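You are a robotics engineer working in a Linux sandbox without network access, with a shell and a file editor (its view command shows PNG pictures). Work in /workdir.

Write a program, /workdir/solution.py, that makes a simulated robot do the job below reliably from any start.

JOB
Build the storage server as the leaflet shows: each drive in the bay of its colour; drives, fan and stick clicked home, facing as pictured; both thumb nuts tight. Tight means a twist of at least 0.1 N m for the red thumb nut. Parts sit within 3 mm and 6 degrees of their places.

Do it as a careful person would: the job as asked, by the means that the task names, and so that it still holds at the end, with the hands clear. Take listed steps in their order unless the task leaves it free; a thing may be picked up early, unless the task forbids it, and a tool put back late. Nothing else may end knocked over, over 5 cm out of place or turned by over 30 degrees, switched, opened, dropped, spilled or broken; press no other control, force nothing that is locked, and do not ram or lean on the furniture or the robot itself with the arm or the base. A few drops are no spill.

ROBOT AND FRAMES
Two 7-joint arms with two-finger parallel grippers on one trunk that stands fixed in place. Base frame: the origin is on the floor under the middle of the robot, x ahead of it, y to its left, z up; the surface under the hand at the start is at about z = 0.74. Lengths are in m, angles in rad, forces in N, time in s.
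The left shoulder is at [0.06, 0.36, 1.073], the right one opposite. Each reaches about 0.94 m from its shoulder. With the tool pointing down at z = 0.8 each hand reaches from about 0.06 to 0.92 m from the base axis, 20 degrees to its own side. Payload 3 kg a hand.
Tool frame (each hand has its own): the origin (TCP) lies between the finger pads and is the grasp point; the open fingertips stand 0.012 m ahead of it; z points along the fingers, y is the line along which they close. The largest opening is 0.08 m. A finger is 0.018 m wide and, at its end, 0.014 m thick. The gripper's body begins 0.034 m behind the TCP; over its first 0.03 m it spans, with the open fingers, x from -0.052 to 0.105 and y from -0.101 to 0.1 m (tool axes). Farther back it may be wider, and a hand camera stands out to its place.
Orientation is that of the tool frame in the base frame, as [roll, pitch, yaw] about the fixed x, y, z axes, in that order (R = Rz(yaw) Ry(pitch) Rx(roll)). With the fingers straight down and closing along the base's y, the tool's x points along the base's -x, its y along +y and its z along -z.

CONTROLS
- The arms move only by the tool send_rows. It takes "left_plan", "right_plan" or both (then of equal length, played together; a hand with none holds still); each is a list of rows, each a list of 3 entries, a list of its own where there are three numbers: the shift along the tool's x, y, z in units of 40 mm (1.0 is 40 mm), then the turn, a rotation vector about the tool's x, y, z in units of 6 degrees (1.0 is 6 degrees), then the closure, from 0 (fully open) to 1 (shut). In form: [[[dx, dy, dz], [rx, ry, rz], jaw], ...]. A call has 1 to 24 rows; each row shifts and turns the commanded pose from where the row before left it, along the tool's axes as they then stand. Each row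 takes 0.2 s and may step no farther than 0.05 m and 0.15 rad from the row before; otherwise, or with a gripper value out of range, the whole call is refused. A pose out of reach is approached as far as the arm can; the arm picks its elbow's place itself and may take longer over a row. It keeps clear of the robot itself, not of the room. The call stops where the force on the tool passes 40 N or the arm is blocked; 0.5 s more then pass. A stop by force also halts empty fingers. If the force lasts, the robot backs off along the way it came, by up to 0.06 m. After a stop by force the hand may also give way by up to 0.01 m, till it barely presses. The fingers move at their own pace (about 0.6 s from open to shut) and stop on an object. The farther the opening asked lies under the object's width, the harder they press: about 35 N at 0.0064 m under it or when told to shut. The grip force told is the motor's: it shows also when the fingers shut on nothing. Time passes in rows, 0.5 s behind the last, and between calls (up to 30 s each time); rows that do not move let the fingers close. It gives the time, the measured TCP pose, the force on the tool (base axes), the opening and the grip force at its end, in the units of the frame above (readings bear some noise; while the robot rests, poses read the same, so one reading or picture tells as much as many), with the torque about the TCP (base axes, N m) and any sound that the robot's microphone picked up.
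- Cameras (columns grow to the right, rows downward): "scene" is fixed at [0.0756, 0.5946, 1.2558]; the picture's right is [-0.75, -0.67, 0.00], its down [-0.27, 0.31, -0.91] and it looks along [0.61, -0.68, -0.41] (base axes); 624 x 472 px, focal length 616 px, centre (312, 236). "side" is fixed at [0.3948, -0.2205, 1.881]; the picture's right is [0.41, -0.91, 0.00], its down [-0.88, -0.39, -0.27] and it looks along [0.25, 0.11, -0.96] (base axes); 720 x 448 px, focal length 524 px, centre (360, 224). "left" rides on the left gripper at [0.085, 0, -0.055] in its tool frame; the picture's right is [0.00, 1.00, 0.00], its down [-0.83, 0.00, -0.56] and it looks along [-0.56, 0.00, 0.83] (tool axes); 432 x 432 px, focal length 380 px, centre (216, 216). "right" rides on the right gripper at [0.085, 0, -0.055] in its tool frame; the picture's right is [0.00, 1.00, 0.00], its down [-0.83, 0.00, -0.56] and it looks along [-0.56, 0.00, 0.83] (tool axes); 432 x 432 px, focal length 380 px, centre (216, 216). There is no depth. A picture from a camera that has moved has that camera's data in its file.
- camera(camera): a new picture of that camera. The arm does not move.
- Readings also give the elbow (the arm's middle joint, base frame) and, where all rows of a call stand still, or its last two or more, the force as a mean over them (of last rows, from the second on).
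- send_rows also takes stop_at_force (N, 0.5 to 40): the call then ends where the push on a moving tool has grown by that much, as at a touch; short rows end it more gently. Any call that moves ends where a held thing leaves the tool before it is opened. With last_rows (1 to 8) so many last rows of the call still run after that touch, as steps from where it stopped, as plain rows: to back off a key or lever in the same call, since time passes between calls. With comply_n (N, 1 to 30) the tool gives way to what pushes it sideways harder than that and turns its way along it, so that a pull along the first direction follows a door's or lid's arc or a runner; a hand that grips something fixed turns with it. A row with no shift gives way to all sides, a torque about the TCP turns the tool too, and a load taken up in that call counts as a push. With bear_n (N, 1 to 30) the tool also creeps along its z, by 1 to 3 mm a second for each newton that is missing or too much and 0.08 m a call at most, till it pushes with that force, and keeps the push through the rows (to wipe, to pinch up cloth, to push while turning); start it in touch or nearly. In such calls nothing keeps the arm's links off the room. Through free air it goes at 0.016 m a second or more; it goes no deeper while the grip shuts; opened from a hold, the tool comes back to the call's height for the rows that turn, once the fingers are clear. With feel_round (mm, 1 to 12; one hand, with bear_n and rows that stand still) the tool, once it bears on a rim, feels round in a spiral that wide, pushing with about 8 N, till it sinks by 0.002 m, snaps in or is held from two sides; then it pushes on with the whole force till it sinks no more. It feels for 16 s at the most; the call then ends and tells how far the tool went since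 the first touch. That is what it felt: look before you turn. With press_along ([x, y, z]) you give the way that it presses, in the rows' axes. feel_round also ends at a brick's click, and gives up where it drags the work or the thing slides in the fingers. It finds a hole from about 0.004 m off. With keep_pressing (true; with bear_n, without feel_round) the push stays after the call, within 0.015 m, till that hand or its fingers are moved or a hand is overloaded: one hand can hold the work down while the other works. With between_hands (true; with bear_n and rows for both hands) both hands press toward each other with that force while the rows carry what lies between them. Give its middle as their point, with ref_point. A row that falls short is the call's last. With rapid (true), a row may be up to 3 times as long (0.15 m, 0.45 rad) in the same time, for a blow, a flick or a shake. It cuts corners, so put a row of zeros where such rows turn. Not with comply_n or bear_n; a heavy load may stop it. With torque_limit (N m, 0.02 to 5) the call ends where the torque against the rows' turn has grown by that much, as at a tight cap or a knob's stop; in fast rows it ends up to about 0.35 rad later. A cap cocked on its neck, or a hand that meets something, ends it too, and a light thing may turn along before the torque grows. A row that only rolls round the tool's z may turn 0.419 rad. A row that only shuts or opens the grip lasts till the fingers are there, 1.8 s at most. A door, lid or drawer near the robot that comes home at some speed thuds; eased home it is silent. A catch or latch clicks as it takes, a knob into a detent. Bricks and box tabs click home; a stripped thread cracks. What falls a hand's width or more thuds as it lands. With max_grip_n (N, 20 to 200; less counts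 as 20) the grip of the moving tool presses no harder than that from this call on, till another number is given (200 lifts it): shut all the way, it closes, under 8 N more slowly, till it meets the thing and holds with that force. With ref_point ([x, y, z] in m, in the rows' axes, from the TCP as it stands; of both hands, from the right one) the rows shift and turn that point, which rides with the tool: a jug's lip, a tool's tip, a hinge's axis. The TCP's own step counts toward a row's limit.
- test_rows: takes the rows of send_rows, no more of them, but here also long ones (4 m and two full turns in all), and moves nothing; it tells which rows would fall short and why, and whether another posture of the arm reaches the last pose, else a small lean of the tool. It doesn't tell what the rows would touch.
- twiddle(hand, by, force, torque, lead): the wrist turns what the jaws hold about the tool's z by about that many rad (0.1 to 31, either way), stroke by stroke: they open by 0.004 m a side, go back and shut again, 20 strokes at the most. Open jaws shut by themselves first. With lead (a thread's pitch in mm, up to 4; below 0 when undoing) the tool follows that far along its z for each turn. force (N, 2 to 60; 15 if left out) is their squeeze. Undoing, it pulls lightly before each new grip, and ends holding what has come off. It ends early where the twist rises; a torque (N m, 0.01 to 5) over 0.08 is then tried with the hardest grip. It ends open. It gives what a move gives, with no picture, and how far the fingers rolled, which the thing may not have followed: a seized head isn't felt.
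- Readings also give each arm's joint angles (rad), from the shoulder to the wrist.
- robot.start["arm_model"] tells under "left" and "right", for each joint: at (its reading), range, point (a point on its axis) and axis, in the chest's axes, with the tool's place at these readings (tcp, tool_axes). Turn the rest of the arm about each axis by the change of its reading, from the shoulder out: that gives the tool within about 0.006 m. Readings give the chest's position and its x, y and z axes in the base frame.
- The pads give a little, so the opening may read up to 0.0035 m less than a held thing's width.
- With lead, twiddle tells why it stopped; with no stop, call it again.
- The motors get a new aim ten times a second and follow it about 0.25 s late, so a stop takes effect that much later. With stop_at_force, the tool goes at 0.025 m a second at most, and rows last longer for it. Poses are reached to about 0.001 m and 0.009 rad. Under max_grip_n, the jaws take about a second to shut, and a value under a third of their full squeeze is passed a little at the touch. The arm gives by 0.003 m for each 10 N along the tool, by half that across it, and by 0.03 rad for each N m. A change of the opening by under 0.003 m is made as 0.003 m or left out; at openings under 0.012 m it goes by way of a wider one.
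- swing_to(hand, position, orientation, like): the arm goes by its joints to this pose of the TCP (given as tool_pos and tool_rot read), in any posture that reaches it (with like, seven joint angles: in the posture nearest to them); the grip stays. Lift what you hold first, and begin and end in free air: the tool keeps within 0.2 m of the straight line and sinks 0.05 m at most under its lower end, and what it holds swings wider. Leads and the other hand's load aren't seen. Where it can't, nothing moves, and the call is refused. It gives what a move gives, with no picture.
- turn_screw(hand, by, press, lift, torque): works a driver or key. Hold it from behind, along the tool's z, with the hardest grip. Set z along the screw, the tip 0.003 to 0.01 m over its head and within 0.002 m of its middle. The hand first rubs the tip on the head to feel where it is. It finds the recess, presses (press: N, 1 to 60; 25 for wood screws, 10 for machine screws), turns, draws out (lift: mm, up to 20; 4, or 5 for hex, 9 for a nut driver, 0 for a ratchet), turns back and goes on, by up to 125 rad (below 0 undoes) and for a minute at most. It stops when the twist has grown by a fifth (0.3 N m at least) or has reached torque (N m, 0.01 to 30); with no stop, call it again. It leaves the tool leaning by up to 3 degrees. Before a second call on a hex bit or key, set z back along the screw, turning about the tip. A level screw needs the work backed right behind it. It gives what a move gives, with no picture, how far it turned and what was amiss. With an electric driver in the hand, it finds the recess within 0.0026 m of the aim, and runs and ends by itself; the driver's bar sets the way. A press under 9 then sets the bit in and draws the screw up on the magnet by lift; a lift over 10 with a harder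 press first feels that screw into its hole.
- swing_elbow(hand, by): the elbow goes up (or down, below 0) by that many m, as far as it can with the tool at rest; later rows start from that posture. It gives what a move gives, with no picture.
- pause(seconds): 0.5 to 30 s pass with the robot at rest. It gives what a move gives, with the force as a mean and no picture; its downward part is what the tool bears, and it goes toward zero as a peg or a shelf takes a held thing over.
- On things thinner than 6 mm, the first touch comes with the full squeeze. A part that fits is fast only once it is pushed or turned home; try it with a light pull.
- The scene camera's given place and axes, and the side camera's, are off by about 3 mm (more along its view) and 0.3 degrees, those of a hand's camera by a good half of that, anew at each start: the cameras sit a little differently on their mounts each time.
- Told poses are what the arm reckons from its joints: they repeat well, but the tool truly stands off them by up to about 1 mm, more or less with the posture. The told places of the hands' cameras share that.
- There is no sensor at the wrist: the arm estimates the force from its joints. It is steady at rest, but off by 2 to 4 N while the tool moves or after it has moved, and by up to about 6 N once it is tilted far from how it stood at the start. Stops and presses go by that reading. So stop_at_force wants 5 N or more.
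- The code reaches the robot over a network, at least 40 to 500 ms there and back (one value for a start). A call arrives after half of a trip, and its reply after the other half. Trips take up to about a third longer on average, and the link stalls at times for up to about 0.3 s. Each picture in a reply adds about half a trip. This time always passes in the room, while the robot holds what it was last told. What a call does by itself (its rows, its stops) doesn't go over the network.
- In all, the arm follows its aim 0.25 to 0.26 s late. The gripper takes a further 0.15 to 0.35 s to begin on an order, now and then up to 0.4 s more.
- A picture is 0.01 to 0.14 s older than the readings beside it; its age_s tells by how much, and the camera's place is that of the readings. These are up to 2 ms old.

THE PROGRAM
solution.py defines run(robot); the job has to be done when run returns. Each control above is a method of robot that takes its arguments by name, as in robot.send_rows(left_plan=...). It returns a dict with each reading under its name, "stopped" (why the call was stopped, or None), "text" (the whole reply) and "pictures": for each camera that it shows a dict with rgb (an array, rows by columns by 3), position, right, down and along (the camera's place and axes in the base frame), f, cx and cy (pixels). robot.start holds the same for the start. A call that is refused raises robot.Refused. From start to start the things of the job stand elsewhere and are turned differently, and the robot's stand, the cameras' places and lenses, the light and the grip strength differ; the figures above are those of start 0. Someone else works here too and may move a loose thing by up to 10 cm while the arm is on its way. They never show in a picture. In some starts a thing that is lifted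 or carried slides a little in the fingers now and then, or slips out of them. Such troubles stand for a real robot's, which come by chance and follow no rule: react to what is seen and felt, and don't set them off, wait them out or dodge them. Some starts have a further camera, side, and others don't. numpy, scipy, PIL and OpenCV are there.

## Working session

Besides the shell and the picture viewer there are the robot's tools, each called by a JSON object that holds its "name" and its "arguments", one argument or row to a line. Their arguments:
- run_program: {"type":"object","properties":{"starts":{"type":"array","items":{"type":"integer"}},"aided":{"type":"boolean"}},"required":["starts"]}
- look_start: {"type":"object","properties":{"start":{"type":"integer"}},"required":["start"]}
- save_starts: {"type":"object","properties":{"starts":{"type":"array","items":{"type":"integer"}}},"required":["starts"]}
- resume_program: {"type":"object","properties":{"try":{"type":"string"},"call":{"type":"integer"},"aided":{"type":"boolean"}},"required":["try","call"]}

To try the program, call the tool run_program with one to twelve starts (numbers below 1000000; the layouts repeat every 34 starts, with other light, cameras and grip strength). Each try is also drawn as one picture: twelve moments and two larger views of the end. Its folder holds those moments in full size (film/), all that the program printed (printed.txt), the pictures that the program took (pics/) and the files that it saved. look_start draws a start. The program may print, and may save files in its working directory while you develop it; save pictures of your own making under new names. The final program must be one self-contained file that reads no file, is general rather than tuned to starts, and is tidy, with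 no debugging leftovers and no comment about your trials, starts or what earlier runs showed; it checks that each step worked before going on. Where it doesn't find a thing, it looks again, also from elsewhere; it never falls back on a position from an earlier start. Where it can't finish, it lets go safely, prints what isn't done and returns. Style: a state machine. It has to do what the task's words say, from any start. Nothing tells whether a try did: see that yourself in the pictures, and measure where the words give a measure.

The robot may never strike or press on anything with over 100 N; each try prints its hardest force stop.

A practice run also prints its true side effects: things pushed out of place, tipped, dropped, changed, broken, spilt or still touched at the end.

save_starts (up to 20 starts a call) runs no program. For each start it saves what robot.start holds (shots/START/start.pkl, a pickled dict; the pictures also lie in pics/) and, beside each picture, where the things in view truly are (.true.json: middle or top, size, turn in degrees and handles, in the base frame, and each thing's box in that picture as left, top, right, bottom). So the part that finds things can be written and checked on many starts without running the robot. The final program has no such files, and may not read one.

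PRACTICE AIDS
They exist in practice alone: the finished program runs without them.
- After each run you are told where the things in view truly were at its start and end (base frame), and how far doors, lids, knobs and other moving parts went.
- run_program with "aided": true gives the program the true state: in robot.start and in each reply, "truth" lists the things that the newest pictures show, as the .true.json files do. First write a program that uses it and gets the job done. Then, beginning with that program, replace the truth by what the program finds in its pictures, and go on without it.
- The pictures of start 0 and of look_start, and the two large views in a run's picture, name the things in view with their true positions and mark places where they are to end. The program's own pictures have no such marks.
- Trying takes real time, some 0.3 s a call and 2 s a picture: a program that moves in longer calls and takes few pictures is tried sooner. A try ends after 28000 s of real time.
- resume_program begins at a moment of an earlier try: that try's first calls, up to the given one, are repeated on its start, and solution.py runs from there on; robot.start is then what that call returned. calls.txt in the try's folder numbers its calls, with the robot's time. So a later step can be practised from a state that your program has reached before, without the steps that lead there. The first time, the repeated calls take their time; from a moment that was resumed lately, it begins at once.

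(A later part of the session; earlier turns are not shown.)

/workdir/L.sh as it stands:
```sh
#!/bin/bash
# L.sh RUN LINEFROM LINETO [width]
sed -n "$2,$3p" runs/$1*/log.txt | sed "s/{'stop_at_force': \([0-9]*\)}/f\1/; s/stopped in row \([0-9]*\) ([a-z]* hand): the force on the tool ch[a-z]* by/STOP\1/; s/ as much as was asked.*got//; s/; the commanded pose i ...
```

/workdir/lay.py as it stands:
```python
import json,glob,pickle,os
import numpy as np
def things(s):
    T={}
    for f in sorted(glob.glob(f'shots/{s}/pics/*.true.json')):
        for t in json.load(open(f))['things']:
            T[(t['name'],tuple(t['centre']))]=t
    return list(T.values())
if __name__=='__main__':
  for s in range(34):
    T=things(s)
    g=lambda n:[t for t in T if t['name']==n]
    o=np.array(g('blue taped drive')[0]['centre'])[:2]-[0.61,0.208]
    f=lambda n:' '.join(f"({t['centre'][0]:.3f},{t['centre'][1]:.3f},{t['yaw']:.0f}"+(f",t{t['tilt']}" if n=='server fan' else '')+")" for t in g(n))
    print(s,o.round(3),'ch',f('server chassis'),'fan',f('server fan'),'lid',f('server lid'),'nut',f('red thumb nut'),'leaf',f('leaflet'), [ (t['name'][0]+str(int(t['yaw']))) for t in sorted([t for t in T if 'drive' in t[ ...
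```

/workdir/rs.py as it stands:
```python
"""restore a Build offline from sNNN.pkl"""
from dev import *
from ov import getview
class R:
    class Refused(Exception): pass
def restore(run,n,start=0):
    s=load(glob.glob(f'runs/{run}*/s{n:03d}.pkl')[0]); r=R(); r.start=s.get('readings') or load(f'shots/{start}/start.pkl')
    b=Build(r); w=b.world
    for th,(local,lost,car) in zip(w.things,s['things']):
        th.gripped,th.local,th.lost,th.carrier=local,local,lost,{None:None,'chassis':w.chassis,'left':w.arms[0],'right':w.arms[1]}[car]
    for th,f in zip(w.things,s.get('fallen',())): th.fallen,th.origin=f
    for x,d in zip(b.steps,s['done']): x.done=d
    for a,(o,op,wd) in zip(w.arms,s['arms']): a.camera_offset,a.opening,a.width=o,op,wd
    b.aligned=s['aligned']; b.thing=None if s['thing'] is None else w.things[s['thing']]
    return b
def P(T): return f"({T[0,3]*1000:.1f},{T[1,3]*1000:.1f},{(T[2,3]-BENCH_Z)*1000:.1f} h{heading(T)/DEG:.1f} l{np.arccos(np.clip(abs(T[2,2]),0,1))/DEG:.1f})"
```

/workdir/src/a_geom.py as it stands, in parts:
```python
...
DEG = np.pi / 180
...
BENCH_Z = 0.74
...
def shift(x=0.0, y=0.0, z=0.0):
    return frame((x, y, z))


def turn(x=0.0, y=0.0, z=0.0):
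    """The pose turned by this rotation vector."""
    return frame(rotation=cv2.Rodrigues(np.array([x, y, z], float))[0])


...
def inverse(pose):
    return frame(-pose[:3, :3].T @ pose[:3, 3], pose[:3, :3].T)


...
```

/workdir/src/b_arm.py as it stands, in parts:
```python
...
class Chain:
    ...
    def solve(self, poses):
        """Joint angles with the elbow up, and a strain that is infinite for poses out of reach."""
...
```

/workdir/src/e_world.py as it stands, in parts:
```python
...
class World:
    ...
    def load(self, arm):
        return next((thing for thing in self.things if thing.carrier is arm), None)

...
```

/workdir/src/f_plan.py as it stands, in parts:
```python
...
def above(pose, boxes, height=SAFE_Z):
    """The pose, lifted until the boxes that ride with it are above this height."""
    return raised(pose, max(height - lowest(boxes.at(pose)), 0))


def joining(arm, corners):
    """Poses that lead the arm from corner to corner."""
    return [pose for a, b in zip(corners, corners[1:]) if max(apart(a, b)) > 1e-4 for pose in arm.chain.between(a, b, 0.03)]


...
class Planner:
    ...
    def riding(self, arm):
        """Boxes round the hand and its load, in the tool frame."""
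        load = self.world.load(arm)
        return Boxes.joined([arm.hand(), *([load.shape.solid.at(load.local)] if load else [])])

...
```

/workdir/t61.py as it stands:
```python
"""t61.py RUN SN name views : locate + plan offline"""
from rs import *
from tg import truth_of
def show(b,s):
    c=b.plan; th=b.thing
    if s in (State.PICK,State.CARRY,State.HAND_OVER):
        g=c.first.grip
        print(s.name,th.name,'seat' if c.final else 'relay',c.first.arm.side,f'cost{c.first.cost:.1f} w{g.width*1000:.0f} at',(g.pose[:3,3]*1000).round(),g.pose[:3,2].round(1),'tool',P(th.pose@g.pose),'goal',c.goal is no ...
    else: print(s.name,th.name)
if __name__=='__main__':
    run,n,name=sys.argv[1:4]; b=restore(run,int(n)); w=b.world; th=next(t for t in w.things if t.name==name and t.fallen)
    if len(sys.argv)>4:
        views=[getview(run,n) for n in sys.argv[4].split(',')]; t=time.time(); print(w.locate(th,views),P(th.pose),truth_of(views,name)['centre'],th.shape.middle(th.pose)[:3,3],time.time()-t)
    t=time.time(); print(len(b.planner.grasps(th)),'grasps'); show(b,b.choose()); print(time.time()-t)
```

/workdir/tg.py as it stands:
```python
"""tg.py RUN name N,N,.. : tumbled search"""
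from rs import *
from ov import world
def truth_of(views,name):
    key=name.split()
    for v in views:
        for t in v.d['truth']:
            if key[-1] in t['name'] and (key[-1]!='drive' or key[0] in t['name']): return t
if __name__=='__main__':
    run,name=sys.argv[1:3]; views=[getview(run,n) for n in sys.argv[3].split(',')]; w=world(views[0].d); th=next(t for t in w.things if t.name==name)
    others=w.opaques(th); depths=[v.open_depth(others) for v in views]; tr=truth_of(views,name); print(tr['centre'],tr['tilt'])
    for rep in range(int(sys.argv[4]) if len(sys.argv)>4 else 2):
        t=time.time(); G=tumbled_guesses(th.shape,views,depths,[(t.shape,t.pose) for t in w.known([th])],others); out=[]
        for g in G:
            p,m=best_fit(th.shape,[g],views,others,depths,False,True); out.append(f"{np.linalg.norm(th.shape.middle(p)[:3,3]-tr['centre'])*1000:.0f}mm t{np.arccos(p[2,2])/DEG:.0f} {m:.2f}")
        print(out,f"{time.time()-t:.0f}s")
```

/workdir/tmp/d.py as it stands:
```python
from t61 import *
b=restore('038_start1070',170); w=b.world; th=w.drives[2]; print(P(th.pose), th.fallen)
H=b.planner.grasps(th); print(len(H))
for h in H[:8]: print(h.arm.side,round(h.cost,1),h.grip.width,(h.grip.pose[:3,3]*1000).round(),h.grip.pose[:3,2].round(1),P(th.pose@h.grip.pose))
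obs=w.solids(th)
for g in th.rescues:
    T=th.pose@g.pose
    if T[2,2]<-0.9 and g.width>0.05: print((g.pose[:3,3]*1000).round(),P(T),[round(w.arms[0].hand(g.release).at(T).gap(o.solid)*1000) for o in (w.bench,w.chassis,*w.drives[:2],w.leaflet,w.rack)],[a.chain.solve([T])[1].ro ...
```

```bash
cd /workdir && sed -i 's/,170)/,171)/' tmp/d.py && PYTHONPATH=$PYTHONPATH:. python tmp/d.py; n=$(grep -n "DROP dust" runs/038_start1064/log.txt | cut -d: -f1); ./L.sh 038_start1064 $((n+12)) $((n+50))
```

```text
(709.3,-1.8,67.0 h178.3 l53.9) True
2
right 4.2 0.07 [-8.  0. 86.] [0.7 0.  0.7] (781.4,-20.6,23.1 h170.3 l10.9)
left 4.3 0.07 [-8.  0. 86.] [0.7 0.  0.7] (781.4,-20.6,23.1 h170.3 l10.9)
[-7.  0. 22.] (730.9,-6.7,60.0 h166.7 l22.3) [39, 2, 13, -1, 50, 50] [array([inf]), array([inf])]
[-7.  0. 22.] (730.9,-6.7,60.0 h-13.3 l22.3) [39, 2, 13, -1, 50, 50] [array([inf]), array([inf])]
[-8.  0. 22.] (731.5,-6.7,60.8 h168.6 l9.2) [41, 1, 13, -10, 50, 50] [array([0.5]), array([0.9])]
[-8.  0. 22.] (731.5,-6.7,60.8 h-11.4 l9.2) [41, 5, 13, -10, 50, 50] [array([0.6]), array([0.9])]
[-8.  0. 22.] (731.5,-6.7,60.8 h170.3 l10.9) [41, 1, 13, -18, 50, 50] [array([0.2]), array([0.2])]
[-8.  0. 22.] (731.5,-6.7,60.8 h-9.7 l10.9) [41, 7, 13, -18, 50, 50] [array([0.2]), array([0.2])]
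[-7.  0. 40.] (744.9,-10.6,49.4 h166.7 l22.3) [28, 2, 14, 11, 50, 49] [array([inf]), array([inf])]
[-7.  0. 40.] (744.9,-10.6,49.4 h-13.3 l22.3) [28, 2, 14, 11, 50, 49] [array([inf]), array([inf])]
[-8.  0. 40.] (745.5,-10.6,50.2 h168.6 l9.2) [31, 1, 12, -3, 50, 50] [array([1.1]), array([inf])]
[-8.  0. 40.] (745.5,-10.6,50.2 h-11.4 l9.2) [31, 1, 12, -3, 50, 50] [array([1.1]), array([inf])]
[-8.  0. 40.] (745.6,-10.6,50.2 h170.3 l10.9) [31, 1, 11, -18, 50, 50] [array([0.2]), array([0.3])]
[-8.  0. 40.] (745.6,-10.6,50.2 h-9.7 l10.9) [31, 2, 11, -18, 50, 50] [array([0.3]), array([0.3])]
[-7.  0. 62.] (762.0,-15.4,36.4 h166.7 l22.3) [15, 8, 27, 29, 50, 44] [array([inf]), array([inf])]
[-7.  0. 62.] (762.0,-15.4,36.4 h-13.3 l22.3) [15, 8, 27, 29, 50, 44] [array([inf]), array([inf])]
[-8.  0. 62.] (762.7,-15.4,37.2 h168.6 l9.2) [18, 7, 13, 15, 50, 50] [array([inf]), array([inf])]
[-8.  0. 62.] (762.7,-15.4,37.2 h-11.4 l9.2) [18, 8, 13, 15, 50, 50] [array([inf]), array([inf])]
[-8.  0. 62.] (762.7,-15.4,37.3 h170.3 l10.9) [18, 4, 11, -3, 50, 39] [array([0.4]), array([0.5])]
[-8.  0. 62.] (762.7,-15.4,37.3 h-9.7 l10.9) [18, 11, 11, -3, 50, 39] [array([0.4]), array([0.5])]
[-7.  0. 86.] (780.7,-20.6,22.3 h166.7 l22.3) [1, 24, 45, 48, 50, 30] [array([inf]), array([inf])]
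[-7.  0. 86.] (780.7,-20.6,22.3 h-13.3 l22.3) [1, 24, 45, 48, 50, 30] [array([inf]), array([inf])]
[-8.  0. 86.] (781.4,-20.6,23.1 h168.6 l9.2) [4, 19, 32, 34, 50, 40] [array([inf]), array([inf])]
[-8.  0. 86.] (781.4,-20.6,23.1 h-11.4 l9.2) [4, 26, 32, 34, 50, 40] [array([inf]), array([inf])]
[-8.  0. 86.] (781.4,-20.6,23.1 h170.3 l10.9) [3, 0, 18, 14, 50, 35] [array([0.8]), array([1.])]
[ 0.  0. 22.] (726.5,-6.6,54.1 h172.2 l24.5) [33, -6, 13, -19, 50, 41] [array([0.1]), array([0.2])]
[ 0.  0. 22.] (726.5,-6.6,54.1 h-7.8 l24.5) [33, -6, 13, -19, 50, 41] [array([0.2]), array([0.1])]
[ 0.  0. 22.] (726.5,-6.6,54.1 h170.3 l10.9) [34, 1, 12, -19, 50, 50] [array([0.1]), array([0.2])]
[ 0.  0. 22.] (726.5,-6.6,54.1 h-9.7 l10.9) [34, 1, 12, -19, 50, 50] [array([0.2]), array([0.2])]
 #272 t850 l 24 p[484. 330.2 409.6] F[1.2 -0.4 0.3] gap79.9/0 
 #273 t854 l 14 p[448.1 500. 379.4] F[0. -0.2 0.1] gap79.9/0 
 #274 t859 r 24 p[512.8 -309.7 431.5] F[0.9 1.3 0. ] gap79.9/0 
 #275 t862 r 14 p[549.5 -200.3 460.6] F[-0.3 -0.1 -2.1] gap79.9/0 
 #277 t866 r 8 p[577.9 -414.2 460.6] F[0. 1.2 -1.4] gap79.9/0 
 locate dust filter True [0.1, 0.34, 0.65, 0.0, 0.0, 0.68] (701.5,198.4,27.2 h84.5 l76.3) d[0.8 6.9 -148.2][9.1 103.8 -6.7]
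CHOOSE 
 plan dust filter relay left cost0.85 tool(697.9,177.0,32.1 h80.0 l13.8) goalFalse via (591.6,43.0,269.3 h-133.9 l48.4) tool(604.9,-33.4,320.9 h-25.0 l48.4)
PICK dust filter
 #279 t883 r 24 p[490.3 -472.5 405.1] F[1.9 1.3 0. ] gap79.9/0 
 #280 t887 r 11 p[449.2 -499.5 379.7] F[1. 1.1 2.2] gap79.9/0 
 #281 t891 l 19 p[697.7 177. 189.2] F[-0.4 0. 0.5] gap79.9/0 
 locate dust filter True [0.73, 0.35, 0.65, 0.15, 0.06] (700.9,198.1,28.7 h86.2 l74.8) d[-1.6 -0.5 0.1][0.1 1.5 -0.6]
 #283 t898 l 12 f10 p[696.3 176.3 74.1] F[-0.9 0.5 2.5] gap79.9/0 
 locate dust filter True [0.74, 0.12, 0.5, 0.0, 0.23] (700.9,199.4,28.5 h85.5 l76.0) d[0.5 -0.2 -1.1][-0. -1.2 0.3]
 #285 t902 l 5 f8 p[693. 176.1 43.1] F[-0.6 -1.1 1.3] gap79.9/0 
 #286 t905 l 13 f5 p[695.5 177.8 36.5] F[-0.8 -0.2 1. ] gap79.9/0 STOP13
 #287 t910 l 17 f34 p[701.8 176.6 36.8] F[-0.7 -0.9 10.1] gap79.6/0 
 #288 t913 l 16 f34 p[704.3 175.3 36.2] F[-1.8 -1.5 13.7] gap79.6/0 
 #289 t917 l 17 f34 p[706.9 174.9 36.3] F[-3.8 -1.8 19.7] gap79.2/0 
 #290 t922 l 17 f34 p[708.2 175.1 35.5] F[-4.1 -3. 25.2] gap79.2/0 
TROUBLE the jaws did not get round the dust filter
RECOVER dust filter
 #291 t925 l 13 p[710.6 178.5 175.5] F[0. 0.6 0.2] gap79.9/0 
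CHOOSE 
 plan dust filter relay left cost1.20 tool(697.3,177.4,35.2 h79.5 l29.1) goalFalse via (587.3,37.7,264.7 h-129.7 l41.8) tool(606.7,-31.8,323.6 h-25.0 l41.8)
PICK dust filter
 #292 t930 l 21 p[448.5 499.8 380.1] F[0.7 -0.7 0.3] gap79.9/0 
 #293 t932 l swing_to {'position': [0.4485, 0.4998, 1.1201], 'orientation': [-3.14, 0.004, 3.141], 'like': [-0.3456554407272592, -0.4488762227398849, -0.00012739365338800
 #294 t937 l 22 p[697.8 177.2 191.6] F[-1.2 2.5 1.4] gap79.9/0 
 locate dust filter True [0.74, 0.46, 0.55, 0.0, 0.09] (712.6,198.7,29.4 h86.4 l74.6) d[-0.7 11.6 -1.6][-0. 1.4 -0.4]
 #296 t944 l 12 f10 p[707.7 176.5 75.8] F[-0.9 1.4 2.6] gap79.9/0 
```

```bash
cd /workdir && ls runs/038_start1068/s*.pkl; cat > tmp/d.py <<'E'
from t61 import *
b=restore('038_start1068',21); w=b.world; arm=w.arms[1]; th=w.load(arm); pl=b.planner
goal=shift(0.5363,-0.4113,BENCH_Z)@turn(z=-45.1*DEG)@inverse(th.local); G=above(goal,pl.riding(arm)); print(P(arm.pose),P(G))
ps=joining(arm,[arm.pose,G]); J,S=arm.chain.solve(ps+[goal]); print(J.round(2),S)
print(arm.chain.low,arm.chain.high)
E
PYTHONPATH=$PYTHONPATH:. python tmp/d.py; cat tplan.py tp.sh
```

```text
runs/038_start1068/s013.pkl
runs/038_start1068/s021.pkl
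runs/038_start1068/s028.pkl
(564.3,-145.8,191.8 h-15.0 l29.6) (536.7,-411.1,191.9 h29.9 l30.0)
[[ 0.38  0.1  -0.05  2.44 -1.01  0.29 -1.68]
 [ 0.3   0.08 -0.04  2.48 -1.01  0.22 -1.79]
 [ 0.22  0.06 -0.02  2.52 -0.99  0.15 -1.92]
 [ 0.15  0.05 -0.01  2.56 -0.93  0.08 -2.09]
 [ 0.12  0.03 -0.03  2.61 -0.77  0.02 -2.35]
 [ 0.13  0.01 -0.03  2.68 -0.3  -0.04 -2.86]
 [ 0.22  0.    0.    2.68  0.54 -0.03 -3.66]
 [ 0.34 -0.01 -0.14  2.66  0.8   0.03 -3.97]
 [ 0.46 -0.02 -0.31  2.64  0.95  0.08 -3.97]
 [ 0.47 -0.04 -0.38  2.63  1.02  0.15 -3.97]
 [ 0.4  -0.04 -0.39  2.62  1.06  0.21 -3.97]
 [ 0.31 -0.05 -0.38  2.61  1.08  0.28 -3.97]
 [-0.75  0.67  0.37  2.54 -0.6  -0.38 -3.56]] [0.17 0.21 0.25 0.31 0.39 0.56  inf  inf  inf  inf  inf  inf 1.82]
[-2.78 -1.65 -2.78  0.75 -2.78 -0.5  -3.57] [2.78 1.65 2.78 2.96 2.78 3.04 2.  ]
"""offline planner test on true layouts"""
from dev import *
import lay
class R:
    class Refused(Exception): pass
def setup(s):
    r=R(); r.start=load(f'shots/{s}/start.pkl'); b=Build(r); w=b.world; T=lay.things(s)
    g=lambda n:[t for t in T if t['name']==n]
    o=np.array(g('blue taped drive')[0]['centre'])[:2]-[0.61,0.208]
    F=turn(z=FACING); at=lambda x,y,z=0:shift(x+o[0],y+o[1],BENCH_Z+z)@F
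    w.bench.put(at(0.511,-0.1)); w.rack.put(at(0.61,0.1845)); w.panel_rack.put(at(0.61,-0.37))
    for p,y in zip(w.panels,PANEL_SLOTS): p.put(w.panel_rack.pose@shift(0,y*MM,PLATE))
    def fromtruth(th,t,rest): th.put(shift(*t['centre'][:2])@turn(z=t['yaw']*DEG)@rest)
    fromtruth(w.chassis,g('server chassis')[0],w.chassis.rests[0]); fromtruth(w.lid,g('server lid')[0],w.lid.rests[0])
    for d,c in zip(w.drives,BAYS): fromtruth(d,g(c+' taped drive')[0],d.rests[0])
    fromtruth(w.filter,g('dust filter')[0],w.filter.rests[0]); fromtruth(w.stick,g('purple boot stick')[0],w.stick.rests[0])
    for n,t in zip(w.nuts,g('red thumb nut')): fromtruth(n,t,n.rests[0])
    t=g('server fan')[0]; fromtruth(w.fan,t,w.fan.rests[int(t['tilt']<45)]); w.fan.put(raised(w.fan.pose,t['centre'][2]-w.fan.shape.middle(w.fan.pose)[2,3]+0.0005))
    x=max([0.845+o[0]]+[th.solid.corners()[...,0].max()+0.02 for th in (w.chassis,w.fan,*w.nuts) if -0.3<th.pose[1,3]-o[1]<0.2])
    w.leaflet.put(shift(x,-0.04+o[1],BENCH_Z)@F)
    return b
def desc(h,pose):
    t=pose@h.grip.pose
    return f"{h.arm.side[0]}{np.arccos(-t[2,2])/DEG:.0f}{'v' if t[2,0]<-0.1 else ''}{'!%.1f'%h.cost if h.cost>2.5 else ''}"
if __name__=='__main__':
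  for s in map(int,sys.argv[1:]):
    b=setup(s); w=b.world; out=f'{s}: '; t0=time.time()
    try:
      for k in range(30):
        st=b.choose()
        if st is State.FINISH: break
        if st is State.SLIDE:
            h,poses=b.planner.slide_hold(b.plan); out+=f'slide {desc(h,poses[0])} {len(poses)}/{len(b.plan)} |'; w.chassis.put(poses[-1]); continue
        if st is State.DRAG:
            h,way=b.plan; b.thing.put(shift(*way)@b.thing.pose); out+=f'drag {b.thing.name} {desc(h,b.thing.pose)} {way.round(2)}|'; continue
        c=b.plan; th=b.thing
        if th.carrier is None: out+=f"{th.name.split()[0][:4]} {desc(c.first,th.pose)}"
        if c.second:
            out+=f">{c.second.arm.side[0]}"; th.carrier,th.local=c.second.arm,inverse(c.second.grip.pose); c.second.arm.width=c.second.grip.width; continue
        if th.small and th.carrier is None:
            a=c.first.arm; a.exact=raised(th.pose@c.first.grip.pose,0.012); th.carrier,th.local=a,inverse(c.first.grip.pose); w.link.readings[a.side+'_finger_gap']=0.0176
            keep={k:w.link.readings[w.other(a).side+k] for k in ('_tool_pos','_joint angles')}
            o=w.other(a); pk=shift(0.45,-0.5*o.chain.sign,BENCH_Z+0.38)@DOWN; o.exact=pk; w.link.readings[o.side+'_joint angles']=o.chain.solve([pk])[0][0]
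            a.width=0.0176; r=b.planner.low_route(a,raised(c.goal@c.first.grip.pose,max(LIFT,b.planner.entry(th,c.goal))))
            if r:
                z=np.array([(p@th.local)[2,3]-BENCH_Z for p in r])*1000; dt=np.full(len(r),0.2)
                out+=f" z{z.max():.0f} {dt[:np.argmax(z>45) if z.max()>45 else None].sum():.0f}/{dt.sum():.0f}s"
            else: out+=' HIGH'
            a.exact=o.exact=None; th.carrier=None; w.link.readings[a.side+'_finger_gap']=0.08
        if th.carrier: out+=f" {desc(c.first,c.goal)}"
        out+=('' if c.final else f" R({c.goal[0,3]:.2f},{c.goal[1,3]:.2f})")+'|'
        th.put(raised(c.goal,-b.step.short if c.final else 0),w.chassis if c.final else None)
        if c.final: b.step.done=True
    except Trouble as e: out+=f' TROUBLE {e}'
    print(out,f'{time.time()-t0:.0f}s',flush=True)
export OMP_NUM_THREADS=1 OPENBLAS_NUM_THREADS=1
python tplan.py $(seq 0 2 33) > tmp/p0.txt 2>&1 & python tplan.py $(seq 1 2 33) > tmp/p1.txt 2>&1; wait; cat tmp/p0.txt tmp/p1.txt | sort -n | sed 's/|blue/|b/;s/|gree/|g/;s/|yell/|y/;s/|red/|r/;s/thum/nut/g;s/TROUBLE/!!/'
```

```bash
cd /workdir && wc -l src/*.py && cat ed.py mk.py && ls
```

```text
   146 src/a_geom.py
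   207 src/b_arm.py
   431 src/c_see.py
   181 src/d_shapes.py
   313 src/e_world.py
   345 src/f_plan.py
   530 src/g_job.py
    91 src/z_dev.py
  2244 total
"""tiny exact-replace helper"""
def ed(name,*pairs):
    import glob
    p=glob.glob(f'/workdir/src/{name}_*.py')[0]; s=open(p).read()
    for a,b in zip(pairs[::2],pairs[1::2]):
        assert s.count(a)==1,(s.count(a),a)
        s=s.replace(a,b)
    open(p,'w').write(s)
def cut(name,start,end,new):
    import glob
    p=glob.glob(f'/workdir/src/{name}_*.py')[0]; s=open(p).read()
    assert s.count(start)==1,(s.count(start),start)
    i=s.index(start); j=s.index(end,i+len(start)) if end else len(s)
    open(p,'w').write(s[:i]+new+s[j:])
"""mk.py [final] [stop=EXPR] [resume=DIR:N] [hook=FILE]"""
import sys,glob,pickle
a=dict(x.split('=',1) if '=' in x else (x,1) for x in sys.argv[1:])
src=''.join(open(f).read() for f in sorted(glob.glob('/workdir/src/[a-y]_*.py')))
if 'final' not in a:
    src+=open('/workdir/src/z_dev.py').read()
    src+=f"STOP = {'lambda b, s: '+a['stop'] if 'stop' in a else None}\n"
    src+=f"CAP = {a.get('cap',800)}\n"
    r=None
    if 'resume' in a:
        d,n=a['resume'].split(':'); r=pickle.load(open(f'/workdir/runs/{d}/s{int(n):03d}.pkl','rb')); r['n']=int(n)
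        r=pickle.dumps(r)
    src+=f"RESUME = {r!r}\n"
    if 'hook' in a: src+=open(a['hook']).read()
compile(src,'s','exec'); open('/workdir/solution.py','w').write(src); print(len(src.split('\n')),'lines')
L.sh
base.py
crp.py
dev.py
dev_shape.py
ed.py
ex1.py
ex2.py
ex3.py
ex4.py
ex5.py
ex6.py
ex7.py
h1.py
h2.py
h3.py
h4.py
h5.py
held.py
hv.py
lay.py
lg.sh
meas.py
mk.py
mont.py
nutv.py
ov.py
pics
pk.py
rs.py
runs
shots
slides.py
slips.py
solution.py
src
src_v33
start0
sv.py
t1.py
t10.py
t11.py
t12.py
t13.py
t14.py
t15.py
t16.py
t17.py
t18.py
t19.py
t2.py
t20.py
t21.py
t22.py
t23.py
t24.py
t25.py
t26.py
t27.py
t28.py
t29.py
t3.py
t30.py
t31.py
t32.py
t33.py
t34.py
t35.py
t36.py
t37.py
t38.py
t39.py
t4.py
t40.py
t41.py
t42.py
t43.py
t44.py
t45.py
t46.py
t47.py
t5.py
t50.py
t51.py
t52.py
t53.py
t54.py
t55.py
t56.py
t57.py
t58.py
t59.py
t6.py
t60.py
t61.py
t62.py
t7.py
t8.py
t9.py
tg.py
tmp
tp.sh
tplan.py
tr.py
```

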